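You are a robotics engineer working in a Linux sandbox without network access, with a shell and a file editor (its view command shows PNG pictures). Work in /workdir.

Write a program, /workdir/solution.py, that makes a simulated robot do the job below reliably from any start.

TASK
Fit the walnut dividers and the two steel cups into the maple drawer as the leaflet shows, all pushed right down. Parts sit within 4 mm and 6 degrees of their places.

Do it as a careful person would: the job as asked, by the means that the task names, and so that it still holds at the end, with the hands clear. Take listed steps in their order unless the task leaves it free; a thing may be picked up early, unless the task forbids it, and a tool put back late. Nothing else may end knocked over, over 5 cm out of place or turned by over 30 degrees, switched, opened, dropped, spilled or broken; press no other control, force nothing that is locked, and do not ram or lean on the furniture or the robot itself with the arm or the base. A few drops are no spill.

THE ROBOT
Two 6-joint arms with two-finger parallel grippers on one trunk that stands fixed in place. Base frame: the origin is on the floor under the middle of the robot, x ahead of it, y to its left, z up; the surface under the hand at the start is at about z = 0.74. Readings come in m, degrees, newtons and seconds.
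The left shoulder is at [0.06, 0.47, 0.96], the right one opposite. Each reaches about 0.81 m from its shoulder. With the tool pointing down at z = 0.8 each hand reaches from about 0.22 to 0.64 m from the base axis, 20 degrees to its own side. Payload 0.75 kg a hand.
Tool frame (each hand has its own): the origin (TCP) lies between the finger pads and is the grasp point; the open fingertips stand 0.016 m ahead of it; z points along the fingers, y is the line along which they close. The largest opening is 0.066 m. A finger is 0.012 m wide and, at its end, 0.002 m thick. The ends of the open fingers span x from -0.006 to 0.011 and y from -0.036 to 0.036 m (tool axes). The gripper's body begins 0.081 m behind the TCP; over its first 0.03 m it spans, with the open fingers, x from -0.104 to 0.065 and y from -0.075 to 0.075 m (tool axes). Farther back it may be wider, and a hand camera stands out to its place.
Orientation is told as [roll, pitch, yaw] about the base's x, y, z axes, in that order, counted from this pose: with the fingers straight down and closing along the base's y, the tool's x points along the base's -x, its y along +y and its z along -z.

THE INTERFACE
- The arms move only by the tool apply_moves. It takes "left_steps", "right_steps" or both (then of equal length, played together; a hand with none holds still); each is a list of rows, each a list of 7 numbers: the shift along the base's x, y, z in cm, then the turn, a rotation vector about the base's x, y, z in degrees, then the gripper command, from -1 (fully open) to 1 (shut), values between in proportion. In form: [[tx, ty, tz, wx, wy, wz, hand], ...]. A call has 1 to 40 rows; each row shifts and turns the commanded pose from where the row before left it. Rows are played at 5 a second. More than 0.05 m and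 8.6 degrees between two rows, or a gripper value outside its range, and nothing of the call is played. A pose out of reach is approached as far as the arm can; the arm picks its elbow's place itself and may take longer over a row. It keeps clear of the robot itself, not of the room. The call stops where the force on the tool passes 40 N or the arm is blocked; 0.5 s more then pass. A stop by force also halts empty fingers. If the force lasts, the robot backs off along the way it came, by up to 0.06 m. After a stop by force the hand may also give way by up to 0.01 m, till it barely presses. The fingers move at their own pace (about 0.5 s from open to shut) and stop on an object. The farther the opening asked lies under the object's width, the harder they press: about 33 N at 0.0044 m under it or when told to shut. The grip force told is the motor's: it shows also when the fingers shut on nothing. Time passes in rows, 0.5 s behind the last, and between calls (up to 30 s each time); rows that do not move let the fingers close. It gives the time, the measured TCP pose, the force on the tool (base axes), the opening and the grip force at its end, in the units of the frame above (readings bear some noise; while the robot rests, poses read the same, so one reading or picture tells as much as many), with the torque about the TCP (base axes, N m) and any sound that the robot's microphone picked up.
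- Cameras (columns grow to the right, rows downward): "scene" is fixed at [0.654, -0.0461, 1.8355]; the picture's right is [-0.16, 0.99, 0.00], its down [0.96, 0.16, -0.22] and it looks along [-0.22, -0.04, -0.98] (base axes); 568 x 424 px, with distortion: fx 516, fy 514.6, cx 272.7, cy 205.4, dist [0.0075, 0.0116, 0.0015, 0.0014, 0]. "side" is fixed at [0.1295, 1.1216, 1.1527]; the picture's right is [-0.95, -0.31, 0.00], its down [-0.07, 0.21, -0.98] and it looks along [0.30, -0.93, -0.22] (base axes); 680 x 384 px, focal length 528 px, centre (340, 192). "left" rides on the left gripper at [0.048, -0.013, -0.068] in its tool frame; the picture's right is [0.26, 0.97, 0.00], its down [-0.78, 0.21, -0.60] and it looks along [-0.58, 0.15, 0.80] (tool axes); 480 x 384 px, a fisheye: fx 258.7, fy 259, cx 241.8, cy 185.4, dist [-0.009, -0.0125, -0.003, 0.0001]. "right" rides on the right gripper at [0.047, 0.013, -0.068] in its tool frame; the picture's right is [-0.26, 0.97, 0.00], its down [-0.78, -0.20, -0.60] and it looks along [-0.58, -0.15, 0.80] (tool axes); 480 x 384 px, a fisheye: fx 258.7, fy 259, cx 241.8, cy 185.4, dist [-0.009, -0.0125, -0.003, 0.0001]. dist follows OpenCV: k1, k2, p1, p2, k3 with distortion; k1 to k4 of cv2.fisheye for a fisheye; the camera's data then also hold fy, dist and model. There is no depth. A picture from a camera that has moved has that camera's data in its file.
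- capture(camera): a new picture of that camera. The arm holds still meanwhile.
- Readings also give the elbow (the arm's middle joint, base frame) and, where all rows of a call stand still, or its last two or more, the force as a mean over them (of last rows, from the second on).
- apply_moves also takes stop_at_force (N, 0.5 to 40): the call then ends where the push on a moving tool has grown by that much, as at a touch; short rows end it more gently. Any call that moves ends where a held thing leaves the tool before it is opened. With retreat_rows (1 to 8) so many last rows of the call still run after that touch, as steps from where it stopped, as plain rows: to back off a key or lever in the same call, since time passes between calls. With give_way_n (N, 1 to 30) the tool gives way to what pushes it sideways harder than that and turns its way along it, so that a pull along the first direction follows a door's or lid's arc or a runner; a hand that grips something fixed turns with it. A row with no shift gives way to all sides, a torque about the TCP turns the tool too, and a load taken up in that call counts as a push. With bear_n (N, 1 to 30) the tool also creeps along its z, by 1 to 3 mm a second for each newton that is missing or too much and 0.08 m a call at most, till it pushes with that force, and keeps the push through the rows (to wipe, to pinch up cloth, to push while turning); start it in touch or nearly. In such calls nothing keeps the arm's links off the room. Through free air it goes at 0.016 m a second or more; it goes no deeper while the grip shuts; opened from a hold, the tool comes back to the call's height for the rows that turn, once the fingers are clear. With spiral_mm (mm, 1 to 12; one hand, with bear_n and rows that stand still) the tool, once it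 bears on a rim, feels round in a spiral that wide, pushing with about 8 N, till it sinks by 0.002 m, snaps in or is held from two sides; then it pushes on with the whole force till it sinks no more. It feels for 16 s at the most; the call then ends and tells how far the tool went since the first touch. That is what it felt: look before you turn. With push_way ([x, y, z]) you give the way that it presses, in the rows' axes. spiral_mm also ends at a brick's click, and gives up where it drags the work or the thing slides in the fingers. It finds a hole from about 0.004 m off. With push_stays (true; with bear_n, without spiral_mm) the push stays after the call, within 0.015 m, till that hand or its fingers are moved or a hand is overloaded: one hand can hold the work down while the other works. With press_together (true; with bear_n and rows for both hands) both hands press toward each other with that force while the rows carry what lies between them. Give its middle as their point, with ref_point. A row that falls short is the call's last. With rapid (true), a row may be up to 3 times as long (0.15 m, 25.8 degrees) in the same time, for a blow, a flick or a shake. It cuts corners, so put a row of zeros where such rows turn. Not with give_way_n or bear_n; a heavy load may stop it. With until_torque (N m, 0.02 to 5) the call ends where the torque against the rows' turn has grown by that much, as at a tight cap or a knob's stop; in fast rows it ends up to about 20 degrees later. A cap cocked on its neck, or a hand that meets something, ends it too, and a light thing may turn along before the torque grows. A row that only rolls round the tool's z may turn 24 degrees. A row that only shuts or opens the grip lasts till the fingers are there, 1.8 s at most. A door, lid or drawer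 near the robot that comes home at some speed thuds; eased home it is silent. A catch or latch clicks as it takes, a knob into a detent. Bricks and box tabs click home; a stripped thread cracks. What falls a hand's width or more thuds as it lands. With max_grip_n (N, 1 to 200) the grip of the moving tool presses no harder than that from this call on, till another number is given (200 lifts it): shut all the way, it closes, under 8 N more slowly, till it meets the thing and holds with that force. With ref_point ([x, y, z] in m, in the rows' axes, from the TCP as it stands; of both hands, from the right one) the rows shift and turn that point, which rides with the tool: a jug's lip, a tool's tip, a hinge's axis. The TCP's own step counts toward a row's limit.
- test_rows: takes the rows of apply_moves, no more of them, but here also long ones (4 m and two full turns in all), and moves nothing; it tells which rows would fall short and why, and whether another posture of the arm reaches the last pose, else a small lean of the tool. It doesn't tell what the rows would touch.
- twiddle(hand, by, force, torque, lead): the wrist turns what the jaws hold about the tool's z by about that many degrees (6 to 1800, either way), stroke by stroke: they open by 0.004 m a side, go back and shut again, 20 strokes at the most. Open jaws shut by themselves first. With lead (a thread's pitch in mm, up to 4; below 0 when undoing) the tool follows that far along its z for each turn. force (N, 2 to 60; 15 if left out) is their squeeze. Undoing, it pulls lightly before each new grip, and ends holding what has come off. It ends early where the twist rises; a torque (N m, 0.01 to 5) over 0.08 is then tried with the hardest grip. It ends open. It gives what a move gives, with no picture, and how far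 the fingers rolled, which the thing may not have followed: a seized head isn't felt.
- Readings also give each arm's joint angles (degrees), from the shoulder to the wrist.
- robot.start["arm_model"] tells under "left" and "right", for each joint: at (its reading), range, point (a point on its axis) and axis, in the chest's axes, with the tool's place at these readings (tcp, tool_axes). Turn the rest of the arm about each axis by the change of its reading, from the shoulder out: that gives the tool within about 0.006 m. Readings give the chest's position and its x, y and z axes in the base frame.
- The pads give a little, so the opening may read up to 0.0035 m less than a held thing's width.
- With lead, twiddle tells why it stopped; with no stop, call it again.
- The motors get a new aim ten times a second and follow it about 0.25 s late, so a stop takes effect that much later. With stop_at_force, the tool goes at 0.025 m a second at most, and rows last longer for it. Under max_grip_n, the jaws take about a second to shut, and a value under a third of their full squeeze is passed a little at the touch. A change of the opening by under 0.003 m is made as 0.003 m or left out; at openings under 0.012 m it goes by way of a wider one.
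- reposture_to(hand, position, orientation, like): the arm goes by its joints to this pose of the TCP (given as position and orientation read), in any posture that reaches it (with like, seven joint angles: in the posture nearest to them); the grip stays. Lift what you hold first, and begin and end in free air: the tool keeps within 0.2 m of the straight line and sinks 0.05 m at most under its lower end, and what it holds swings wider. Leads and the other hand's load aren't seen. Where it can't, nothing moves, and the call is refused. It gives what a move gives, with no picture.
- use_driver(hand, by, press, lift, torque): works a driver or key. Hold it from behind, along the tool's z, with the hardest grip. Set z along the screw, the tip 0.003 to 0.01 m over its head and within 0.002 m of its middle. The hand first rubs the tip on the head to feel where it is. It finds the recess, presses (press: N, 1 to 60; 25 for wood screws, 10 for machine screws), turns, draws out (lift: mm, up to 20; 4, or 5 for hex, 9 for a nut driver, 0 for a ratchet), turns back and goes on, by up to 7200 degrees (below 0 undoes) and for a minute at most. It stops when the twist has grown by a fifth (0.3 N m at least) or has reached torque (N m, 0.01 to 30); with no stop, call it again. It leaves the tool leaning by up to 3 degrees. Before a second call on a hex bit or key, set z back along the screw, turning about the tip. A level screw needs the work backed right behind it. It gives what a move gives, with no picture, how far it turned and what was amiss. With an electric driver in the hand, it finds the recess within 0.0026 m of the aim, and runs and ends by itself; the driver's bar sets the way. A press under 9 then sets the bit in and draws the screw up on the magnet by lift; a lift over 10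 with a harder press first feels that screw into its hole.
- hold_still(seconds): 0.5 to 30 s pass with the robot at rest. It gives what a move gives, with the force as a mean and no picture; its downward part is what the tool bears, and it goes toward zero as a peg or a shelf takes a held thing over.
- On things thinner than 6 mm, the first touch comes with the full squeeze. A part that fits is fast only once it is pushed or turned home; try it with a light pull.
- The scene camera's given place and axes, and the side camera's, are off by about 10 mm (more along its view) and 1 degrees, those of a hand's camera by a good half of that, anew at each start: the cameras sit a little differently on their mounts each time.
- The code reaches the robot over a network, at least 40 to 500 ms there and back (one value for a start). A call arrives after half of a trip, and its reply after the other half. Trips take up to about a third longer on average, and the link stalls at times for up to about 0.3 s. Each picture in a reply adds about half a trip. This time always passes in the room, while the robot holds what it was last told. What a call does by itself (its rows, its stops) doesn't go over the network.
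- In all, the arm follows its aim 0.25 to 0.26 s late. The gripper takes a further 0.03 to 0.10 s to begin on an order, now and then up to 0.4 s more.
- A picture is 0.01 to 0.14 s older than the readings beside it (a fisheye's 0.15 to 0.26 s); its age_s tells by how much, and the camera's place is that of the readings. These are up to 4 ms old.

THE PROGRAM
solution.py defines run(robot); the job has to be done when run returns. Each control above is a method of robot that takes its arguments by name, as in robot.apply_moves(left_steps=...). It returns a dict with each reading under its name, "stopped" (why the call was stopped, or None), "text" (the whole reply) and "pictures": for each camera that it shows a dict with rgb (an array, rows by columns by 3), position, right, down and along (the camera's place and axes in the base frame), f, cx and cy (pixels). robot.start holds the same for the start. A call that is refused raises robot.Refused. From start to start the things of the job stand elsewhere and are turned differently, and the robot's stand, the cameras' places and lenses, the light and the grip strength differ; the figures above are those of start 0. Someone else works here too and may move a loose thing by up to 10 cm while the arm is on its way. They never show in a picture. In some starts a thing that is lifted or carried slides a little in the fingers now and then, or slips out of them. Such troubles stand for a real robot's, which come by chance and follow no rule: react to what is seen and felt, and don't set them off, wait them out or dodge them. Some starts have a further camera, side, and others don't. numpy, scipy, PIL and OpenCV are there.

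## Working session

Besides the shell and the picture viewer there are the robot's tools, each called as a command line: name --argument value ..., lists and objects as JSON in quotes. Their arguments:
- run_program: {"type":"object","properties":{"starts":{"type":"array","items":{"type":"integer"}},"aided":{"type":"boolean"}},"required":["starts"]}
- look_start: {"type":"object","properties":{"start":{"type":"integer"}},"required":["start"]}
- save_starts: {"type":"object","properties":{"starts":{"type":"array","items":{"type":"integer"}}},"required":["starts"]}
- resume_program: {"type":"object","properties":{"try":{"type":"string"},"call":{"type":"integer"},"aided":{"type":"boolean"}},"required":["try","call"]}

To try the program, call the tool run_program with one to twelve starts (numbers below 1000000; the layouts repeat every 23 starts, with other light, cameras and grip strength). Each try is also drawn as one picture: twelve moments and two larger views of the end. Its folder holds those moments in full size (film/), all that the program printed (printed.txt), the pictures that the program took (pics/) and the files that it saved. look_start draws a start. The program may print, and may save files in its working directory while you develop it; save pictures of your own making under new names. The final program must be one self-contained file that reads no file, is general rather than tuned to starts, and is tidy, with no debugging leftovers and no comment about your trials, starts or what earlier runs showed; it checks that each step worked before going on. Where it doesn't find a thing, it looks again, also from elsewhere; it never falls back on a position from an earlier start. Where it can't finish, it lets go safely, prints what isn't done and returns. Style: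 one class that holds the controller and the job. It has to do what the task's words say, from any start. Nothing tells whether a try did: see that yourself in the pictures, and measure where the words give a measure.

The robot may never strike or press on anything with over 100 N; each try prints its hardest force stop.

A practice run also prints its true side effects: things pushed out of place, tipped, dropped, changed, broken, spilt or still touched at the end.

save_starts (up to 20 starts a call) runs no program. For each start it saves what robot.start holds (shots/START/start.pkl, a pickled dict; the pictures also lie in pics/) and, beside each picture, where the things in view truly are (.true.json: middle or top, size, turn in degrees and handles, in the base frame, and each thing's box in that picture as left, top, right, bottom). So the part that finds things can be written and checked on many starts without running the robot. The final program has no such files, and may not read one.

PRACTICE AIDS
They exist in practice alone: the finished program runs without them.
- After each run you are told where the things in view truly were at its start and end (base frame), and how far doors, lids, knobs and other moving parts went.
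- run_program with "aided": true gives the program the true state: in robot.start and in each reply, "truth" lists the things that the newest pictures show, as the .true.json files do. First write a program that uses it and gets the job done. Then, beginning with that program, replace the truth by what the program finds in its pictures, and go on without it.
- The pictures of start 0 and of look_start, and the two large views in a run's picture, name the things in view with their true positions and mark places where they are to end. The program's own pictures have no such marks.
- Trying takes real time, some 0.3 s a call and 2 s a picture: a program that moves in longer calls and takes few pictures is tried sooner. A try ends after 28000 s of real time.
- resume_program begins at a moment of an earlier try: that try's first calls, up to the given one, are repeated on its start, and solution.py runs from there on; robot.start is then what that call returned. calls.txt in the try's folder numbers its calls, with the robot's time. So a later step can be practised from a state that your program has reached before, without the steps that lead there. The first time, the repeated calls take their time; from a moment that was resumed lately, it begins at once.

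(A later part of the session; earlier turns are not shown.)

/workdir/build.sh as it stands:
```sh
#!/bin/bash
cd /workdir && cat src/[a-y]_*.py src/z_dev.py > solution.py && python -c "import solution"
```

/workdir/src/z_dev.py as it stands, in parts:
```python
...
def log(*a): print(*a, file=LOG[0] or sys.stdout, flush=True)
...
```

```bash
cd /workdir; cat src/c_eyes.py src/c_find.py; ./build.sh; python3 -c "import solution"
```

```text
    # Seeing: the things' modelled edges are fitted to the edges in a picture.

    def shoot(self, camera, picture=None):
        """Takes a picture and scales its colours so that lit maple has a green of 1."""
        picture = picture or self.robot.capture(camera=camera.name)["pictures"][camera.name]
        image = cv2.GaussianBlur(picture["rgb"].astype(np.float32), (0, 0), 0.7)
        colours = image[::3, ::3].reshape(-1, 3)
        red, yellow = -np.diff(np.log(colours + 3)).T
        maple = (red > 0.05) & (red < 0.36) & (yellow > 0.25) & (yellow < 0.66) & (yellow > 1.25 * red) & (colours[:, 1] > 70)
        if camera.gain is None or maple.mean() > 0.15:
            camera.gain = np.full(3, 140.0)
            if maple.sum() > 200:
                maple &= yellow > np.percentile(yellow[maple], 80) - 0.14
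                green = np.percentile(colours[maple, 1], 85)
                maple &= colours[:, 1] > 0.75 * green
                camera.gain = green * np.exp([np.median(red[maple]) - 0.18, 0, 0.38 - np.median(yellow[maple])])
        if camera.parent:
            clear = self.finger_mask(picture, camera.local, camera.parent.gap)
            self.doubt[camera.parent.slot, camera.parent.slot] += np.eye(6) * (0.03 * DEG) ** 2
        else:
            clear = np.pad(np.ones(np.subtract(image.shape[:2], 8), bool), 4)
        return Record(camera=camera, picture=picture, clear=clear, gap=camera.parent and camera.parent.gap,
                      image=image / camera.gain.astype(np.float32))

    @staticmethod
    def finger_mask(picture, mount, gap):
        """Which pixels of a hand camera are free of its fingers and of the lens's rim."""
        clear = np.zeros(picture["rgb"].shape[:2], np.uint8)
        cv2.circle(clear, (round(picture["cx"]), round(picture["cy"])), round(1.02 * picture["f"]), 1, -1)
        blade = [(6.5, 1.1, 16), (6.5, 0, 16), (-2.4, 0, 14.4), (17, 23, -36), (17, 6, -36), (-26, 6, -45), (-26, 23, -45)]
        knuckle = [(18 + 11 * np.cos(a), y, -50 + 11 * np.sin(a)) for a in np.arange(12) * np.pi / 6 for y in (6, 26)]
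        root = [(x, y, z) for x in (-27, 14) for y in (6, 25) for z in (-45, -85)]
        for hull in map(np.array, (blade, knuckle, root)):
            dense = (hull[:, None, None] + (hull - hull[:, None])[:, :, None] * np.linspace(0, 1, 5)[:, None]).reshape(-1, 3)
            for side in (-1, 1):
                pixels = project(picture, apply(inverse(mount), (dense * MM + [0, gap / 2, 0]) * [1, side, 1]))
                cv2.fillConvexPoly(clear, cv2.convexHull(np.round(pixels).astype(np.int32)), 0)
        return cv2.erode(clear, np.ones((9, 9), np.uint8), borderValue=0) > 0

    def calibrate(self, camera, shots):
        """Shifts a hand camera's estimate until the fingers' modelled outlines lie on those in its pictures."""
        lines = np.array([[[8.18, 4.81, 11.88], [13.93, 15.75, -15.21]], [[-4.34, 0.69, 9.61], [-15.13, 3.58, -21.25]]]) * MM
        for reach, deviation in ((40, 5 * MM), (8, 1.5 * MM), (4, 0.5 * MM)):
            offsets, back, slopes, strengths = np.arange(-reach - 4, reach + 4.01, 0.5), inverse(camera.local), [], []
            for shot, side in product(shots, (1, -1)):
                ends = (lines + [0, shot.gap / 2, 0]) * [1, side, 1]
                way = np.repeat(ends[:, 1] - ends[:, 0], 16, 0)
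                points = np.repeat(ends[:, 0], 16, 0) + way * np.tile(np.linspace(0, 1, 16), 2)[:, None]
                pixels, ahead, inside, *moved = (project(shot.picture, apply(back, each)) for each in (
                    points, points + 0.01 * way, ends.mean((0, 1)), *(points - 1e-5 * np.eye(3)[:, None])))
                normal = (ahead - pixels)[:, ::-1] * [-1, 1]
                normal *= (np.sign((normal * (pixels - inside)).sum(1)) / np.linalg.norm(normal, axis=1))[:, None]
                slopes.append(((np.array(moved) - pixels) * normal).sum(2).T / 1e-5)
                colours = cv2.remap(shot.image, (pixels[:, None] + offsets[:, None] * normal[:, None]).astype(np.float32), None,
                                    cv2.INTER_LINEAR, borderMode=cv2.BORDER_REPLICATE)
                change = np.linalg.norm(np.gradient(colours, axis=1), axis=2)
                peak = (change > np.roll(change, 1, 1)) & (change >= np.roll(change, -1, 1)) & (np.abs(offsets) <= reach)
                dark = self.materials(colours)[AIR]
                strengths.append(peak * ramp(change, 0.01, 0.05) * np.roll(dark, 6, 1) * (1 - np.roll(dark, -6, 1)))
            camera.local = shift(*deviation * self.search(np.vstack(slopes) * deviation, offsets, np.vstack(strengths))) @ camera.local
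        self.refresh()
        for shot in shots:
            shot.clear = self.finger_mask(shot.picture, camera.local, shot.gap)

    @staticmethod
    def materials(colours):
        """How well colours suit each material; the first entry is for the dark robot."""
        logs = np.log(colours + 0.025)
        light, red, yellow = logs[..., 1], logs[..., 0] - logs[..., 1], logs[..., 1] - logs[..., 2]
        hue, blur = red - yellow * (0.8 - 0.33 * np.minimum(yellow, 1.2)), 0.06 * ramp(light, -1.2, -2.4)
        maple = ramp(yellow, 0.14, 0.27) * ramp(hue - blur, 0.04, -0.02) * ramp(light, -3.0, -2.3)
        walnut = ramp(red, 0.04, 0.1) * ramp(hue + blur, -0.035, 0.015) * ramp(light + 1.5 * np.minimum(red, 0.4), 0.45, 0.15)
        paint = ramp(yellow, 0.36, 0.24) * ramp(light, -1.1, -0.7) * ramp(red, -0.09, -0.03)
        steel = ramp(yellow, 0.42, 0.28) * ramp(red, 0.3, 0.2)
        dark = ramp(light, -0.7, -1.0) * ramp(red + yellow, 0.5, 0.35)
        return np.stack([dark, maple, walnut, paint, steel])

    @staticmethod
    def finish(thing, hit, upward):
        """Material and rough brightness of points on a thing."""
        x, y, z = np.abs(hit.T) / MM
        if thing.kind == "drawer":
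            paint = hit[:, 0] / MM < 0.01 - HALF_U - WALL
            beyond = np.maximum(x - HALF_U, y - HALF_V)
            groove = (z < RIM - 0.01) & (beyond > 0.01) & (beyond < WALL / 2)
            shade = np.where(groove, 0.4, np.where(upward, np.where(z > 20, 1.0, 0.8), 0.62))
            return np.where(paint, PAINT, MAPLE), np.where(paint, np.where(upward, 1.4, 0.9), shade)
        if thing.kind == "cup":
            return STEEL, np.where(upward & (z > 30), 1.2, 0.4)
        if thing.kind == "hand":
            return AIR, 0
        groove = (y < 5.9) & (x < 150) & (thing.kind == "long")
        return WALNUT, np.where(upward & (z > 24), 0.38, np.where(groove, 0.15, 0.21))

    def surfaces(self, camera, targets):
        """For rays from a camera through targets: distance, material, shade and face number of the first hit."""
        nearest = np.full(len(targets), np.inf)
        material, shade, face, grazing = (np.zeros(len(targets), kind) for kind in (int, float, float, bool))
        things = [self.drawer, *self.parts, *[arm for arm in self.arms if arm is not camera.parent]]
        for number, thing in enumerate(filter(None, things)):
            back = inverse(thing.pose)
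            start = apply(back, camera.pose[:3, 3])
            way = apply(back, targets) - start
            slope = 1 / np.where(np.abs(way) < 1e-12, 1e-12, way).T[:, :, None]
            low, high = (thing.shape.boxes - start).transpose(1, 2, 0)[:, :, None]
            enter = np.minimum(low * slope, high * slope)
            near = enter.max(0)
            near[(near > np.maximum(low * slope, high * slope).min(0)) | (near < 0)] = np.inf
            box = near.argmin(1)
            rays = np.flatnonzero(near[np.arange(len(box)), box] < nearest)
            nearest[rays] = near[rays, box[rays]]
            axis = enter[:, rays, box[rays]].argmax(0)
            hit = start + way[rays] * nearest[rays, None]
            face[rays] = 10 * number + 3 * axis + 1.5 + hit[np.arange(len(rays)), axis]
            material[rays], shade[rays] = self.finish(thing, hit, np.abs(thing.pose[2, axis]) > 0.7)
            grazing[rays] = (np.abs(way[rays, axis]) < 0.17 * np.linalg.norm(way[rays], axis=1)) & (material[rays] == WALNUT)
        return nearest, material, shade, face, grazing

    def outline(self, shot, bodies, spacing):
        """The edge points of bodies that the camera should see, and what should lie on either side of them."""
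        points = np.vstack([apply(body.pose, body.shape.points) for body in bodies])
        ways, outs = np.hstack([np.array([body.shape.ways, body.shape.outs]) @ body.pose[:3, :3].T for body in bodies])
        labels = np.concatenate([body.shape.labels + 1000 * i for i, body in enumerate(bodies)])
        ranks = np.concatenate([body.shape.ranks for body in bodies])
        back, origin = inverse(shot.camera.pose), shot.camera.pose[:3, 3]
        pixels = project(shot.picture, apply(back, points))
        tangent = project(shot.picture, apply(back, points + 1.5 * MM * ways)) - pixels
        step = np.linalg.norm(tangent, axis=1) + 1e-9
        column, row = np.clip(np.round(pixels), 0, np.array(shot.clear.shape[::-1]) - 1).astype(int).T
        keep = shot.clear[row, column] & (step > 0.25) & (ranks % np.clip(np.round(spacing / step), 1, 50) == 0)
        keep[keep] = self.surfaces(shot.camera, points[keep])[0] > 0.998
        points, labels, pixels, tangent = points[keep], labels[keep], pixels[keep], tangent[keep] / step[keep, None]
        normal = tangent[:, ::-1] * [-1, 1]
        slope = np.stack([((project(shot.picture, apply(back, points + 1e-5 * e)) - pixels) * normal).sum(1)
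                          for e in np.eye(3)], 1) / 1e-5
        probes = points + np.array([-2.6, -0.3, 0.3, 2.6])[:, None, None] * slope / (slope ** 2).sum(1)[:, None]
        _, material, shade, face, grazing = (v.reshape(4, -1) for v in self.surfaces(shot.camera, probes.reshape(-1, 3)))
        same = np.abs(np.diff(face, axis=0)) < 1e-5
        real = ((material[0] != material[3]) | (np.abs(shade[0] - shade[3]) > 0.05)) & ~same[1]
        sweep, moves = np.c_[slope, np.cross(points - origin, slope)], np.zeros((len(points), len(self.doubt)))
        for i, body in enumerate(bodies):
            moves[labels // 1000 == i] = sweep[labels // 1000 == i] @ (self.levers(body, origin) - self.levers(shot.camera, origin))
        scale, radius = np.linalg.norm(slope, axis=1), np.array([body.shape.radius for body in bodies])[labels // 1000]
        inset = radius * scale * np.interp((outs[keep] * slope).sum(1) / scale, (-2, -1, -0.6, 0.6, 1, 2), (-1, 0, -0.15, 0.15, 0, 1))
        edges = dict(pixels=pixels - inset[:, None] * normal, tangent=tangent, normal=normal, labels=labels, moves=moves,
                     alone=same[0] & same[2] & ~grazing.any(0), scale=scale, material=material[::3].T,
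                     sign=np.sign(shade[3] - shade[0]) * ~(grazing | np.isin(material, (AIR, STEEL)))[::3].any(0))
        return Record(**{name: values[real] for name, values in edges.items()})

    def candidates(self, shot, edges, reach):
        """Offsets across each edge point, the strength of fitting picture edges there, and how much a lack of them tells."""
        offsets = np.arange(-reach - 3, reach + 3.01, 0.5)
        places = (edges.pixels[:, None, None] + offsets[:, None, None] * edges.normal[:, None, None]
                  + np.arange(-2, 3)[:, None] * edges.tangent[:, None, None]).astype(np.float32)
        places = places.reshape(len(places), -1, 2)
        colours = cv2.remap(shot.image, places, None, cv2.INTER_LINEAR, borderMode=cv2.BORDER_REPLICATE)
        colours = colours.reshape(len(places), len(offsets), 5, 3).mean(2)
        clear = cv2.remap(shot.clear.astype(np.uint8), places[:, 2::5], None, cv2.INTER_NEAREST)
        level = gaussian_filter1d(colours.mean(2), 5, axis=1) + 0.12
        change = np.gradient(colours, 0.5, axis=1)
        bright = change.mean(2)
        tint = np.linalg.norm(change - bright[..., None] * colours / (colours.mean(2, keepdims=True) + 0.02), axis=2)
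        unknown = np.isin(edges.material, (AIR, STEEL))
        mixed = edges.material[:, :1] != edges.material[:, 1:]
        response = np.hypot(bright, np.where(mixed, 1, 0.5) * tint)
        suits, rows, sides = self.materials(colours), np.arange(len(places)), []
        for side, roll in ((0, 5), (1, -5)):
            own, other = edges.material[:, side], edges.material[:, 1 - side]
            suit = np.where((own == AIR)[:, None], 1 - 0.7 * suits[other, rows] * (other != STEEL)[:, None], suits[own, rows])
            sides.append(np.roll(0.15 + 0.85 * suit, roll, 1))
        fitting = sides[0] * sides[1]
        before, after = np.roll(response, 1, 1), np.roll(response, -1, 1)
        peak = (response > before) & (response >= after) & (np.abs(offsets) <= reach) & (clear > 0)
        peak &= response > 0.6 * np.maximum(np.roll(response, 4, 1), np.roll(response, -4, 1))
        contrast = (response / level / 0.03) ** 2
        strength = peak * contrast / (1 + contrast) * fitting * np.where(edges.sign[:, None] * bright < 0, np.where(mixed, 0.8, 0.45), 1)
        exact = offsets + 0.25 * (before - after) / np.minimum(before - 2 * response + after, -1e-9)
        middle = len(offsets) // 2
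        hidden = ((suits[0][:, [middle - 5, middle + 5]] > 0.5) & ~unknown).any(1)
        return offsets, strength, np.where(peak, exact, 0), ~hidden * (1 - 0.7 * fitting[:, middle] * ~unknown.all(1))

    @staticmethod
    def search(moves, offsets, strength):
        """The step, in standard deviations, that puts the most edge points on picture edges."""
        _, sizes, basis = np.linalg.svd(moves / np.sqrt(len(moves)), full_matrices=False)
        basis = basis[:np.clip((sizes > 0.4).sum(), 1, 7)]
        moves, size, rows = moves @ basis.T, len(basis), np.arange(len(moves))
        products = (moves[:, :, None] * moves[:, None]).reshape(len(moves), -1)
        tables = {}
        for blur in (5.0, 3.0, 1.8, 1.0):
            mass, pull = (gaussian_filter1d(values, 2 * blur, axis=1, mode="constant") * 5 * blur
                          for values in (strength, strength * offsets))
            tables[blur] = mass, pull / (mass + 1e-9)

        def cells(guesses):
            return np.clip(np.round((guesses @ moves.T - offsets[0]) * 2), 0, len(offsets) - 1).astype(int)

        def best(guesses, blur, count):
            scores = np.minimum(tables[blur][0][rows, cells(guesses)], 1).sum(1) - 1.5 * (guesses ** 2).sum(1)
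            return guesses[np.argsort(-scores)[:count]]

        def improve(guesses, blurs):
            for blur in blurs:
                index = cells(guesses)
                mass, pull = (table[rows, index] for table in tables[blur])
                weight = mass / (mass + 0.25) / (3 * blur) ** 2
                normal = (weight @ products).reshape(-1, size, size) + np.eye(size)
                guesses = np.linalg.solve(normal, ((weight * pull) @ moves)[..., None])[..., 0]
            return guesses

        random = np.random.default_rng(0)
        soft = np.linalg.cholesky(np.linalg.inv(moves.T @ moves / len(moves) / 16 + np.eye(size)))
        guesses = np.vstack([np.zeros(size), best(random.normal(size=(1500, size)), 3.0, 120)])
        guesses = np.vstack([improve(guesses[:40], (5.0, 5.0)), guesses])
        for _ in range(3):
            leaders = best(improve(guesses, (3.0, 3.0, 1.8, 1.8, 1.8, 1.0, 1.0)), 1.0, 12)
            guesses = np.vstack([leaders, np.repeat(leaders, 9, 0) + random.normal(size=(108, size)) @ soft.T])
        return leaders[0] @ basis

    def fit(self, shot, bodies):
        """Corrects the estimate by the edges of bodies in a picture, and gives the share of them that is there."""
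        root, total = np.linalg.cholesky(self.doubt + 1e-14 * np.eye(len(self.doubt))), np.zeros(len(self.doubt))
        unit = np.eye(len(total))
        for stage in ("wide", "near", 2.5, 1.5, 1.5):
            edges = self.outline(shot, bodies, 7 if isinstance(stage, str) else 4.5)
            if len(edges.pixels) < 10:
                return 0.0
            moves = edges.moves @ root
            if isinstance(stage, str):
                scope = unit if stage == "wide" else np.linalg.cholesky(np.linalg.inv(unit + moves.T @ moves / len(moves) / 25))
                reach = int(np.clip(2.5 * np.percentile(np.linalg.norm(moves @ scope, axis=1), 80) + 2, 4, 45))
                step = scope @ self.search(moves @ scope, *self.candidates(shot, edges, reach)[:2])
            else:
                _, strength, exact, telling = self.candidates(shot, edges, 3)
                choice = (strength * np.exp(-0.5 * (exact / stage) ** 2)).argmax(1)
                found, offset = (values[np.arange(len(choice)), choice] for values in (strength, exact))
                _, edge, crowd = np.unique(edges.labels, return_inverse=True, return_counts=True)
                bevel = np.hypot(0.12, 0.2 * MM * edges.scale)
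                trust = found ** 2 * np.where(edges.alone, 1, 0.15) / (0.45 ** 2 + crowd[edge] * bevel ** 2)
                step = np.zeros(len(total))
                for _ in range(4):
                    miss = offset - moves @ step
                    weighted = moves.T * trust / (1 + (miss / (0.35 + bevel) / stage) ** 2) ** 2
                    step = np.linalg.solve(weighted @ moves + unit, weighted @ offset - total)
                hit = (found > 0.25) & (np.abs(miss) < 0.8 + 1.5 * bevel)
            self.nudge(root @ step)
            total += step
        self.doubt = root @ np.linalg.solve(weighted @ moves + unit, root.T)
        return hit.sum() / (np.maximum(hit, telling).sum() + 3)

    # Finding: a thing's pattern is slid and turned over the picture, as it looks from straight above.

    def cues(self, shot, height):
        """What a picture shows on the chart's cells at a height in mm, as maps from 0 to 1."""
        points = apply(inverse(shot.camera.pose), CHART + [0, 0, height * MM])
        pixels = project(shot.picture, points).astype(np.float32)
        colours = cv2.remap(shot.image, pixels, None, cv2.INTER_LINEAR)
        seen = cv2.remap(shot.clear.astype(np.uint8), pixels, None, cv2.INTER_NEAREST) * (points[..., 2] > 0)
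        suits, logs = self.materials(colours), np.log(colours + 0.025)
        blue = logs[..., 2] - logs[..., 0]
        table = ramp(blue - np.percentile(blue[(seen > 0) & (colours[..., 1] > 0.3)], 94), -0.19, -0.07)
        ridge = cv2.morphologyEx(logs[..., 1], cv2.MORPH_TOPHAT, np.ones((5, 5), np.uint8))
        maps = dict(wood=np.maximum(suits[MAPLE], suits[WALNUT]), walnut=suits[WALNUT],
                    paint=suits[PAINT] * (1 - table), steel=suits[STEEL] * (1 - table), rim=suits[STEEL] * ramp(ridge, 0.05, 0.6),
                    table=table, thing=1 - table)
        return {name: values * seen for name, values in maps.items()}

    def pattern(self, thing):
        """Layers of cue, height, margin and rectangles (middles and half sizes), in mm, and the turns to try."""
        u, v = HALF_U + WALL, HALF_V + WALL
        if thing.kind == "drawer":
            return [("wood", 70, 18, [(0, 0, u, v)]), ("paint", 95, 18, [(-u - 9, 0, 10, 137)])], range(0, 360, 4)
        if thing.kind == "leaflet":
            return [("thing", 15, 20, [(-80, 0, 17, 210)]), ("paint", 70, 25, [(-45, 0, 65, 210)])], range(-40, 41, 4)
        if thing.kind == "cup":
            return [("steel", 55, 20, [(0, 0, 28, 28)]),
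                    ("rim", 72, 7, [(26, 0, 2, 27), (-26, 0, 2, 27), (0, 26, 27, 2), (0, -26, 27, 2)])], range(0, 90, 5)
        bars = [(*part.local[:2, 3] / MM, PART_SIZES[part.kind][0] / 2, 7) for part in self.family(thing)]
        return [("walnut", 42, 16, bars), ("wood", 6, 15, [(0, 0, *RESTS[thing.kind][0])] + bars)], range(0, 360, 4)

    def vacant(self, thing):
        """Which cells of the chart lie on the table and under no other thing that has been found."""
        free = self.table_top.copy()
        for other in self.things:
            if other is not thing:
                points = apply(inverse(other.pose), CHART)[..., :2]
                free &= ((points < other.shape.boxes[:, 0, :2].min(0)) | (points > other.shape.boxes[:, 1, :2].max(0))).any(2)
        return free.astype(np.float32)

    def sightings(self, shot, thing):
        """The few level poses on the table at which a thing's pattern stands out most."""
        layers, yaws = self.pattern(thing)
        vacant, scores = self.vacant(thing), np.ones((len(yaws), *CHART.shape[:2]), np.float32)
        for cue, height, margin, rectangles in layers:
            values = self.cues(shot, height)[cue].astype(np.float32)
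            middles, halves = np.array(rectangles).reshape(-1, 2, 2).transpose(1, 0, 2)
            reach = int((np.linalg.norm(np.abs(middles) + halves, axis=1).max() + margin) * MM / CELL)
            cells = np.moveaxis(np.mgrid[-reach:reach + 1, -reach:reach + 1], 0, -1) * CELL / MM
            for score, yaw in zip(scores, yaws):
                outside = (np.abs((cells @ turn(z=yaw * DEG)[:2, :2])[:, :, None] - middles) - halves).max(3).min(2)
                inside = ramp(outside, 1.5, -1.5)
                band = (1 - inside) * (outside < margin)
                score *= np.maximum(cv2.filter2D(values, -1, inside / inside.sum() - band / band.sum()), 0.01)
                if cue == layers[0][0]:
                    score *= ramp(cv2.filter2D(vacant, -1, inside / inside.sum()), 0.6, 0.9)
        poses, least = [], max(0.5 * scores.max(), 0.015)
        while len(poses) < 4 and scores.max() > least:
            index, row, column = np.unravel_index(scores.argmax(), scores.shape)
            poses.append(shift(*CHART[row, column]) @ turn(z=yaws[index] * DEG) @ shift(z=-thing.shape.boxes[:, 0, 2].min()))
            self.last_scores.append(scores.max())
            alike = np.abs((np.subtract(yaws, yaws[index]) + 180) % 360 - 180) < 100
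            scores[alike, max(row - 12, 0):row + 13, max(column - 12, 0):column + 13] = 0
        return poses

    def outline_table(self, shot):
        """Marks the cells of the chart that lie within the outline of the blue table."""
        blue = cv2.morphologyEx((self.cues(shot, 0)["table"] > 0.5).astype(np.uint8), cv2.MORPH_OPEN, np.ones((3, 3), np.uint8))
        _, labels, stats, _ = cv2.connectedComponentsWithStats(blue)
        areas = stats[1:, cv2.CC_STAT_AREA]
        cells = np.argwhere(np.isin(labels, 1 + np.flatnonzero(areas > 0.15 * areas.max())))
        self.table_top = cv2.fillConvexPoly(np.zeros_like(blue), cv2.convexHull(cells[:, ::-1].astype(np.int32)), 1) > 0

    def locate(self, thing, shot):
        """Puts a thing where a picture shows it best, with the camera's error; tells whether it was there."""
        before = self.remember()
        best, least = before, self.enough(thing) - 0.1
        for pose in self.sightings(shot, thing):
            self.recall(before)
            self.settle(thing, None, pose, (4, 4, 0.3), (0.1, 0.1, 3))
            link = np.eye(len(self.doubt))
            link[thing.slot] += np.diag([1, 1, 0, 0, 0, 1]) @ np.linalg.solve(
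                carry(pose, pose[:3, 3]), self.levers(shot.camera, pose[:3, 3]))
            self.doubt = link @ self.doubt @ link.T
            share = 1.0 if thing.kind == "leaflet" else self.fit(shot, self.family(thing))
            if share > least:
                best, least = self.remember(), share + 0.12
            if least > 1:
                break
        self.recall(best)
        self.things += [thing] * (best is not before and thing not in self.things)
        return best is not before
```

run_program --starts '[46,47,49,50,51,52,53,54]'

```text
start 46: the program ran to its end; ended at 968 s after 402 calls; force stops 0; side effects: none; picture: runs/012_start46/film.png
truly, at the start (base frame, m): maple drawer middle [0.466, -0.067, 0.79], turned -89.0 degrees; long divider middle [0.533, -0.327, 0.771], turned -2.0 degrees; notched cross divider middle [0.53, -0.433, 0.771], turned -2.0 degrees; medium divider middle [0.511, 0.224, 0.771], turned 1.0 degrees; short divider middle [0.386, 0.222, 0.771], turned 1.0 degrees; square steel cup middle [0.615, 0.2, 0.776], turned 164.0 degrees; long divider middle [0.532, -0.38, 0.771], turned -2.0 degrees; notched cross divider middle [0.528, -0.486, 0.771], turned -2.0 degrees; medium divider middle [0.51, 0.279, 0.771], turned 1.0 degrees; short divider middle [0.385, 0.277, 0.771], turned 1.0 degrees; square steel cup middle [0.643, 0.296, 0.776], turned -162.0 degrees; long divider rest middle [0.531, -0.407, 0.749], turned -92.0 degrees; drawer leaflet middle [0.759, -0.072, 0.873], turned -93.0 degrees
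truly, at the end (base frame, m): maple drawer middle [0.466, -0.067, 0.79], turned -89.0 degrees; long divider middle [0.418, -0.086, 0.774], turned -89.0 degrees; notched cross divider middle [0.464, 0.007, 0.774], turned 1.0 degrees; medium divider middle [0.534, -0.052, 0.774], turned -178.0 degrees; short divider middle [0.383, -0.057, 0.774], turned -179.0 degrees; square steel cup middle [0.615, 0.2, 0.776], turned 164.0 degrees; long divider middle [0.485, -0.084, 0.774], turned 91.0 degrees; notched cross divider middle [0.468, -0.176, 0.774], turned 1.0 degrees; medium divider middle [0.536, -0.112, 0.774], turned -178.0 degrees; short divider middle [0.361, -0.322, 0.765], turned -31.0 degrees; square steel cup middle [0.643, 0.296, 0.776], turned -162.0 degrees
the short divider is not where it should be; looking again
the short divider is not where it should be; looking again
the short divider is not where it should be; looking again
the short divider is not where it should be; looking again
the short divider is not where it should be; looking again
Stopped because a short divider could not be fitted. Not fitted: short divider, steel cup, steel cup.
placed 7 sim 968 real 929 cpu 97 pics 189

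start 47: the program ran to its end; ended at 841 s after 419 calls; force stops 0; side effects: none; picture: runs/012_start47/film.png
truly, at the start (base frame, m): maple drawer middle [0.437, 0.091, 0.79], turned -88.0 degrees; long divider middle [0.465, -0.158, 0.771], turned 3.0 degrees; notched cross divider middle [0.471, -0.264, 0.771], turned 3.0 degrees; medium divider middle [0.472, 0.34, 0.771], turned -4.0 degrees; short divider middle [0.348, 0.349, 0.771], turned -4.0 degrees; square steel cup middle [0.596, 0.337, 0.776], turned -102.0 degrees; long divider middle [0.468, -0.211, 0.771], turned 3.0 degrees; notched cross divider middle [0.474, -0.316, 0.771], turned 3.0 degrees; medium divider middle [0.476, 0.395, 0.771], turned -4.0 degrees; short divider middle [0.352, 0.404, 0.771], turned -4.0 degrees; square steel cup middle [0.678, 0.469, 0.776], turned -74.0 degrees; short divider rest middle [0.419, 0.371, 0.749], turned -94.0 degrees; long divider rest middle [0.469, -0.238, 0.749], turned -87.0 degrees; drawer leaflet middle [0.751, 0.036, 0.873], turned -87.0 degrees
truly, at the end (base frame, m): maple drawer middle [0.437, 0.091, 0.79], turned -88.0 degrees; long divider middle [0.457, 0.075, 0.774], turned 92.0 degrees; notched cross divider middle [0.435, 0.165, 0.774], turned 2.0 degrees; medium divider middle [0.508, 0.046, 0.774], turned -179.0 degrees; short divider middle [0.353, 0.102, 0.774], turned 2.0 degrees; square steel cup middle [0.351, 0.194, 0.785], turned 92.0 degrees; long divider middle [0.389, 0.073, 0.774], turned 92.0 degrees; notched cross divider middle [0.44, -0.017, 0.774], turned 2.0 degrees; medium divider middle [0.505, 0.106, 0.774], turned 2.0 degrees; short divider middle [0.424, 0.044, 0.774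], turned -179.0 degrees; square steel cup middle [0.358, -0.05, 0.785], turned -89.0 degrees; short divider rest middle [0.419, 0.371, 0.749], turned -95.0 degrees
placed 10 sim 841 real 917 cpu 119 pics 217

start 49: the program ran to its end; ended at 316 s after 158 calls; force stops 0; side effects: none; picture: runs/012_start49/film.png
truly, at the start (base frame, m): maple drawer middle [0.501, 0.003, 0.79], turned -91.0 degrees; long divider middle [0.477, -0.278, 0.771], turned 1.0 degrees; notched cross divider middle [0.478, -0.384, 0.771], turned 1.0 degrees; medium divider middle [0.503, 0.239, 0.771], turned 1.0 degrees; short divider middle [0.378, 0.237, 0.771], turned 1.0 degrees; square steel cup middle [0.624, 0.241, 0.776], turned -12.0 degrees; long divider middle [0.477, -0.331, 0.771], turned 1.0 degrees; notched cross divider middle [0.479, -0.437, 0.771], turned 1.0 degrees; medium divider middle [0.502, 0.294, 0.771], turned 1.0 degrees; short divider middle [0.377, 0.292, 0.771], turned 1.0 degrees; square steel cup middle [0.632, 0.339, 0.776], turned 120.0 degrees; long divider rest middle [0.478, -0.358, 0.749], turned -89.0 degrees; short divider rest middle [0.447, 0.265, 0.749], turned -89.0 degrees; drawer leaflet middle [0.764, -0.02, 0.873], turned -90.0 degrees
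truly, at the end (base frame, m): maple drawer middle [0.501, 0.003, 0.79], turned -91.0 degrees; long divider middle [0.453, -0.013, 0.774], turned -91.0 degrees; notched cross divider middle [0.501, -0.105, 0.774], turned -1.0 degrees; medium divider middle [0.503, 0.239, 0.771], turned 1.0 degrees; short divider middle [0.378, 0.237, 0.771], turned 1.0 degrees; square steel cup middle [0.624, 0.241, 0.776], turned -12.0 degrees; long divider middle [0.521, -0.014, 0.774], turned -91.0 degrees; notched cross divider middle [0.483, -0.438, 0.771], turned 1.0 degrees; medium divider middle [0.502, 0.294, 0.771], turned 1.0 degrees; short divider middle [0.377, 0.292, 0.771], turned 1.0 degrees; square steel cup middle [0.632, 0.339, 0.776], turned 120.0 degrees
the right arm was stopped: stopped in row 5 (right hand): the held thing left the tool; the commanded pose is now the measured one; looking again
Stopped because the notched cross divider was dropped. Not fitted: notched cross divider, medium divider, medium divider, short divider, short divider, steel cup, steel cup.
placed 3 sim 316 real 353 cpu 37 pics 81

start 50: the program ran to its end; ended at 892 s after 417 calls; force stops 0; side effects: none; picture: runs/012_start50/film.png
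truly, at the start (base frame, m): maple drawer middle [0.473, 0.059, 0.79], turned -90.0 degrees; long divider middle [0.459, -0.22, 0.771], turned -4.0 degrees; notched cross divider middle [0.452, -0.326, 0.771], turned -4.0 degrees; medium divider middle [0.464, 0.311, 0.771], turned -18.0 degrees; short divider middle [0.345, 0.35, 0.771], turned -18.0 degrees; square steel cup middle [0.593, 0.303, 0.776], turned -113.0 degrees; long divider middle [0.456, -0.273, 0.771], turned -4.0 degrees; notched cross divider middle [0.449, -0.379, 0.771], turned -4.0 degrees; medium divider middle [0.481, 0.363, 0.771], turned -18.0 degrees; short divider middle [0.362, 0.402, 0.771], turned -18.0 degrees; square steel cup middle [0.683, 0.287, 0.776], turned -125.0 degrees; short divider rest middle [0.42, 0.354, 0.749], turned -108.0 degrees; long divider rest middle [0.454, -0.3, 0.749], turned -94.0 degrees
truly, at the end (base frame, m): maple drawer middle [0.473, 0.059, 0.79], turned -90.0 degrees; long divider middle [0.492, 0.041, 0.774], turned 90.0 degrees; notched cross divider middle [0.473, -0.05, 0.774], turned 0.0 degrees; medium divider middle [0.542, 0.071, 0.774], turned -180.0 degrees; short divider middle [0.39, 0.071, 0.774], turned 0.0 degrees; square steel cup middle [0.39, 0.164, 0.785], turned -1.0 degrees; long divider middle [0.424, 0.042, 0.774], turned -90.0 degrees; notched cross divider middle [0.473, 0.133, 0.774], turned 0.0 degrees; medium divider middle [0.542, 0.011, 0.774], turned -180.0 degrees; short divider middle [0.458, 0.011, 0.774], turned 180.0 degrees; square steel cup middle [0.391, -0.081, 0.785], turned -89.0 degrees; short divider rest middle [0.42, 0.355, 0.749], turned -108.0 degrees
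placed 10 sim 892 real 920 cpu 115 pics 215

start 51: the program ran to its end; ended at 1033 s after 434 calls; force stops 0; side effects: none; picture: runs/012_start51/film.png
truly, at the start (base frame, m): maple drawer middle [0.389, 0.06, 0.79], turned -92.0 degrees; long divider middle [0.422, -0.181, 0.771], turned 3.0 degrees; notched cross divider middle [0.427, -0.287, 0.771], turned 3.0 degrees; medium divider middle [0.445, 0.292, 0.771], turned 0.0 degrees; short divider middle [0.32, 0.292, 0.771], turned 0.0 degrees; square steel cup middle [0.569, 0.305, 0.776], turned -27.0 degrees; long divider middle [0.425, -0.234, 0.771], turned 3.0 degrees; notched cross divider middle [0.43, -0.34, 0.771], turned 3.0 degrees; medium divider middle [0.445, 0.347, 0.771], turned 0.0 degrees; short divider middle [0.32, 0.347, 0.771], turned 0.0 degrees; square steel cup middle [0.559, 0.398, 0.776], turned -90.0 degrees; short divider rest middle [0.39, 0.32, 0.749], turned -90.0 degrees; long divider rest middle [0.426, -0.261, 0.749], turned -87.0 degrees; drawer side strip middle [0.885, 0.35, 0.899], turned 87.0 degrees
truly, at the end (base frame, m): maple drawer middle [0.389, 0.06, 0.79], turned -92.0 degrees; long divider middle [0.34, 0.045, 0.774], turned -92.0 degrees; notched cross divider middle [0.385, -0.048, 0.774], turned -2.0 degrees; medium divider middle [0.459, 0.07, 0.774], turned -2.0 degrees; short divider middle [0.307, 0.076, 0.774], turned -2.0 degrees; square steel cup middle [0.31, 0.169, 0.785], turned 178.0 degrees; long divider middle [0.408, 0.043, 0.774], turned -92.0 degrees; notched cross divider middle [0.392, 0.134, 0.774], turned -2.0 degrees; medium divider middle [0.456, 0.01, 0.774], turned 178.0 degrees; short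 divider middle [0.373, 0.013, 0.774], turned 178.0 degrees; square steel cup middle [0.301, -0.076, 0.785], turned -92.0 degrees; short divider rest middle [0.39, 0.32, 0.749], turned -90.0 degrees
the steel cup is not where it should be; looking again
placed 10 sim 1032 real 1055 cpu 129 pics 225

start 52: the program ran to its end; ended at 46 s after 14 calls; force stops 0; side effects: none; picture: runs/012_start52/film.png
truly, at the start (base frame, m): maple drawer middle [0.423, 0.043, 0.79], turned 93.0 degrees; long divider middle [0.436, -0.206, 0.771], turned 5.0 degrees; notched cross divider middle [0.446, -0.311, 0.771], turned 5.0 degrees; medium divider middle [0.429, 0.296, 0.771], turned -34.0 degrees; short divider middle [0.324, 0.365, 0.771], turned -34.0 degrees; square steel cup middle [0.562, 0.292, 0.776], turned -90.0 degrees; long divider middle [0.441, -0.259, 0.771], turned 5.0 degrees; notched cross divider middle [0.451, -0.364, 0.771], turned 5.0 degrees; medium divider middle [0.459, 0.342, 0.771], turned -34.0 degrees; short divider middle [0.355, 0.411, 0.771], turned -34.0 degrees; square steel cup middle [0.622, 0.379, 0.776], turned 161.0 degrees; short divider rest middle [0.398, 0.349, 0.749], turned -124.0 degrees; long divider rest middle [0.444, -0.285, 0.749], turned -85.0 degrees; drawer leaflet middle [0.706, 0.083, 0.873], turned -89.0 degrees
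truly, at the end (base frame, m): maple drawer middle [0.423, 0.043, 0.79], turned 93.0 degrees; long divider middle [0.436, -0.206, 0.771], turned 5.0 degrees; notched cross divider middle [0.446, -0.311, 0.771], turned 5.0 degrees; medium divider middle [0.429, 0.296, 0.771], turned -34.0 degrees; short divider middle [0.324, 0.365, 0.771], turned -34.0 degrees; square steel cup middle [0.562, 0.292, 0.776], turned -90.0 degrees; long divider middle [0.441, -0.259, 0.771], turned 5.0 degrees; notched cross divider middle [0.451, -0.364, 0.771], turned 5.0 degrees; medium divider middle [0.459, 0.342, 0.771], turned -34.0 degrees; short divider middle [0.355, 0.411, 0.771], turned -34.0 degrees; square steel cup middle [0.622, 0.379, 0.776], turned 161.0 degrees; short divider rest middle [0.398, 0.349, 0.749], turned -124.0 degrees
Stopped because the left arm finds no free way. Not fitted: long divider, long divider, notched cross divider, notched cross divider, medium divider, medium divider, short divider, short divider, steel cup, steel cup.
placed 0 sim 46 real 46 cpu 10 pics 8

start 53: the program ran to its end; ended at 963 s after 423 calls; force stops 0; side effects: none; picture: runs/012_start53/film.png
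truly, at the start (base frame, m): maple drawer middle [0.417, 0.009, 0.79], turned -92.0 degrees; long divider middle [0.457, -0.276, 0.771], turned -3.0 degrees; notched cross divider middle [0.452, -0.382, 0.771], turned -3.0 degrees; medium divider middle [0.456, 0.245, 0.771], turned -6.0 degrees; short divider middle [0.332, 0.257, 0.771], turned -6.0 degrees; square steel cup middle [0.595, 0.265, 0.776], turned -98.0 degrees; long divider middle [0.455, -0.329, 0.771], turned -3.0 degrees; notched cross divider middle [0.449, -0.435, 0.771], turned -3.0 degrees; medium divider middle [0.462, 0.299, 0.771], turned -6.0 degrees; short divider middle [0.337, 0.312, 0.771], turned -6.0 degrees; square steel cup middle [0.477, 0.39, 0.776], turned 6.0 degrees; long divider rest middle [0.453, -0.356, 0.749], turned -93.0 degrees; short divider rest middle [0.404, 0.277, 0.749], turned -96.0 degrees; drawer leaflet middle [0.676, -0.029, 0.873], turned -90.0 degrees
truly, at the end (base frame, m): maple drawer middle [0.417, 0.009, 0.79], turned -92.0 degrees; long divider middle [0.367, -0.007, 0.774], turned -92.0 degrees; notched cross divider middle [0.412, -0.1, 0.774], turned -2.0 degrees; medium divider middle [0.486, 0.019, 0.774], turned 177.0 degrees; short divider middle [0.333, 0.025, 0.774], turned 177.0 degrees; square steel cup middle [0.34, 0.118, 0.785], turned -2.0 degrees; long divider middle [0.435, -0.009, 0.774], turned -92.0 degrees; notched cross divider middle [0.42, 0.083, 0.774], turned -2.0 degrees; medium divider middle [0.483, -0.041, 0.774], turned 178.0 degrees; short divider middle [0.4, -0.038, 0.774], turned 178.0 degrees; square steel cup middle [0.477, 0.39, 0.776], turned 6.0 degrees
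the steel cup is not where it should be; looking again
the steel cup is not where it should be; looking again
the steel cup is not where it should be; looking again
the steel cup is not where it should be; looking again
the steel cup is not where it should be; looking again
the steel cup is not where it should be; looking again
Stopped because a steel cup could not be fitted. Not fitted: steel cup.
placed 9 sim 963 real 971 cpu 130 pics 214

start 54: the program ran to its end; ended at 1001 s after 437 calls; force stops 0; side effects: none; picture: runs/012_start54/film.png
truly, at the start (base frame, m): maple drawer middle [0.459, 0.001, 0.79], turned -88.0 degrees; long divider middle [0.424, -0.248, 0.771], turned -6.0 degrees; notched cross divider middle [0.412, -0.353, 0.771], turned -6.0 degrees; medium divider middle [0.441, 0.241, 0.771], turned 8.0 degrees; short divider middle [0.317, 0.225, 0.771], turned 8.0 degrees; square steel cup middle [0.563, 0.313, 0.776], turned -48.0 degrees; long divider middle [0.418, -0.3, 0.771], turned -6.0 degrees; notched cross divider middle [0.406, -0.406, 0.771], turned -6.0 degrees; medium divider middle [0.434, 0.296, 0.771], turned 8.0 degrees; short divider middle [0.31, 0.279, 0.771], turned 8.0 degrees; square steel cup middle [0.474, 0.381, 0.776], turned 67.0 degrees; short divider rest middle [0.383, 0.261, 0.749], turned -82.0 degrees; long divider rest middle [0.415, -0.327, 0.749], turned -96.0 degrees; drawer leaflet middle [0.714, -0.02, 0.873], turned -90.0 degrees
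truly, at the end (base frame, m): maple drawer middle [0.459, 0.001, 0.79], turned -88.0 degrees; long divider middle [0.479, -0.016, 0.774], turned -88.0 degrees; notched cross divider middle [0.463, -0.108, 0.774], turned 2.0 degrees; medium divider middle [0.528, 0.015, 0.774], turned -178.0 degrees; short divider middle [0.377, 0.011, 0.774], turned 2.0 degrees; square steel cup middle [0.373, 0.104, 0.785], turned 92.0 degrees; long divider middle [0.411, -0.018, 0.774], turned -88.0 degrees; notched cross divider middle [0.457, 0.075, 0.774], turned 2.0 degrees; medium divider middle [0.53, -0.044, 0.774], turned -178.0 degrees; short divider middle [0.446, -0.047, 0.774], turned -178.0 degrees; square steel cup middle [0.38, -0.142, 0.785], turned 90.0 degrees; long divider rest middle [0.414, -0.328, 0.749], turned -96.0 degrees
placed 10 sim 1001 real 1028 cpu 128 pics 223
```

```bash
cd /workdir; cat > lg.sh <<'E'
#!/bin/sh
# lg.sh RUN_START [tail]
grep -v "fit#\|REFUSED" runs/${1%%_*}_start${1##*_}/log.txt | sed 's/  */ /g; s/\[ /[/g; s/ \]/]/g' | tail -${2:-1000}
E
chmod +x lg.sh; ./lg.sh 012_46 34; echo; ./lg.sh 012_52; grep "fit#\|REFUSED" runs/012_start52/log.txt | sed 's/  */ /g'
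```

```text
[229 513s] down medium [-0.7 0.4 -0.7] [-0.7 0.1 -0.4] F [-7.5 -6.5 5.4] inhand [3.2 -0.1 -2.8 0.2 0.6 0.4]
[233 518s] seated medium [-0.3 -0.1 -0.4] [-0.3 -0.1 -0.4] F [0.4 0.2 -1.5] inhand 
[233 518s] PLAN medium pick cost 4.6 left at=-35,0 w=7 lean=37 cam=+1 right at=0,0 w=7 lean=-30 cam=+1 lift 0 [-30. 68.6]
[243 537s] PLAN medium held cost 3.7 left at=-35,-0 w=7 lean=37 cam=+1 right at=0,0 w=7 lean=-30 cam=+1 lift 0 [-30. 68.6]
[260 589s] PLAN medium held cost 0.5 right at=0,0 w=7 lean=-30 cam=+1 lift 0 [-30. 68.6]
[268 611s] hover medium [-0.3 1.3 79.3] [-0.3 1.2 78.8] F [0. 0.4 0.1] inhand [-0. 0. -0.3 0.2 -0.2 0.3]
[271 614s] hover medium [-0.2 0.7 69.2] [-0.2 0.5 69.7] F [-2.2 -3.7 -0.2] inhand [0.2 -0. -0.2 0.2 0.1 0.5]
[274 624s] wiggle0 medium [-0.7 -0.2 55.8] [-0.7 -1. 54.9] F [2.3 1.6 -0.9] inhand [0.4 -0. 0. 0.3 -0.4 0.5]
[277 633s] wiggle0 medium [1.2 0.1 40.8] [1.2 -0.1 41.3] F [2.8 4.8 -0.6] inhand [0.6 -0. 0.1 0.3 0.2 0.5]
[280 637s] down medium [1.2 1.5 19.3] [1.2 1.1 19.8] F [-0.8 0.1 1.6] inhand [0.5 -0. -0.3 0.4 0.4 0.5]
[283 641s] down medium [0.3 -0.1 -0.3] [0.3 -0.2 -0.2] F [-2.7 -3.4 1.5] inhand [0.5 -0. -0.4 0.4 0.7 0.5]
[287 645s] seated medium [0.4 -0.1 -0.6] [0.4 -0. -0.2] F [0.2 0.4 -2.2] inhand 
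[287 645s] PLAN short pick cost 3.3 left at=-10,0 w=7 lean=-23 cam=+1 lift 5 [-30. -83.9]
[298 666s] PLAN short held cost 2.7 left at=-11,0 w=7 lean=-22 cam=+1 lift 5 [-30. -83.9]
[309 703s] hover short [-1.2 -2.7 75.2] [-1.2 -2.6 75.] F [-0.5 2.2 -0.1] inhand [0.7 0.1 -1.5 0.4 0.3 -0.]
[312 706s] hover short [-0.8 0.7 69.] [-0.8 0.8 68.8] F [0.5 -1.4 0.4] inhand [0.7 0.1 -1.6 0.4 0.4 -0.]
[315 716s] wiggle0 short [-2.8 -0.2 56.4] [-2.8 0.1 57.] F [-1.4 4.8 1.2] inhand [1.1 0.1 -1.6 0.3 1. -0.]
[318 726s] wiggle0 short [-1.2 -0.5 43.4] [-1.2 -0.2 43.3] F [-2.1 4.9 0.8] inhand [1.3 0.1 -1.5 0.3 1.2 -0.1]
[321 736s] wiggle0 short [-0.6 -0.6 35.3] [-0.6 -0.4 35.7] F [-3.1 5.5 0.1] inhand [1.4 0. -1.9 0.2 1.5 -0.]
[324 740s] down short [-1.2 0.1 15.9] [-1.2 -0.4 16.8] F [-1.3 2. 3.5] inhand [1.6 0.1 -2.6 0.2 2.4 0.]
[327 743s] down short [-1.3 -0.8 5.8] [-1.3 -0.9 5.8] F [-0.7 0.6 0.9] inhand [1.6 0.1 -2.6 0.2 2.4 0.]
[331 748s] seated short [0. 0.1 -0.] [0. 0.1 0.] F [1. -1.7 -1.1] inhand 
[331 748s] PLAN short pick cost 6.9 left at=-20,0 w=7 lean=38 cam=-1 right at=15,0 w=7 lean=-30 cam=-1 lift 24 [30. -15.3]
[334 762s] SETBACK the short divider is not where it should be
[338 779s] PLAN short pick cost 6.9 left at=-20,0 w=7 lean=38 cam=-1 right at=15,0 w=7 lean=-30 cam=-1 lift 24 [30. -15.3]
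[341 792s] SETBACK the short divider is not where it should be
[344 803s] PLAN short pick cost 6.9 left at=-20,0 w=7 lean=38 cam=-1 right at=15,0 w=7 lean=-30 cam=-1 lift 24 [30. -15.3]
[347 816s] SETBACK the short divider is not where it should be
[350 827s] PLAN short pick cost 6.9 left at=-20,0 w=7 lean=38 cam=-1 right at=15,0 w=7 lean=-30 cam=-1 lift 24 [30. -15.3]
[360 848s] PLAN short held cost 6.2 left at=-19,0 w=7 lean=37 cam=-1 right at=15,0 w=7 lean=-30 cam=-1 lift 24 [30. -15.3]
[370 876s] SETBACK the short divider is not where it should be
[375 889s] PLAN short held cost 6.2 left at=-20,0 w=7 lean=37 cam=-1 right at=15,0 w=7 lean=-30 cam=-1 lift 24 [30. -15.3]
[379 903s] SETBACK the short divider is not where it should be
[384 916s] PLAN short held cost 6.2 left at=-19,0 w=7 lean=37 cam=-1 right at=15,0 w=7 lean=-30 cam=-1 lift 24 [30. -15.3]

locate drawer scene True [0.57, 0.46, 0.31] [414. 58.3 740.] 92
locate long rest scene True [0.53, 0.43, 0.32, 0.31] [430.5 -283.8 740.] 4
locate short rest scene True [0.41, 0.29] [395.8 353.2 740.] -35
locate leaflet scene True [0.07, 0.06, 0.06, 0.05] [279. 201. 740.] 0
locate cup scene True [0.2, 0.12] [559. 294.9 776.] -1
locate cup scene True [0.11] [619.9 379.9 776.] 63
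 fit#0 scene drawer 0.97 [ 2.4 -1. -5.9 -0.5 1.6 0.3]
 fit#1 scene long 0.97 [-0.6 0.1 1.3 -0.4 0.1 0.4]
 fit#2 scene medium 0.91 [ 0.2 -1.2 -0.3 0.1 -0.1 -2.6]
 fit#3 scene cup 0.76 [ 1.2 0.7 -0. -0. -0. -1. ]
 fit#4 scene cup 0.72 [-1.9 -0.9 -0.2 -0. 0. -3.8]
 fit#5 scene cup 0.64 [-0.8 1.8 -0. -0. 0. -1.9]
 fit#6 left drawer 0.96 [ 5.6 -14.4 -3.4 -3.9 2.2 5.7]
```

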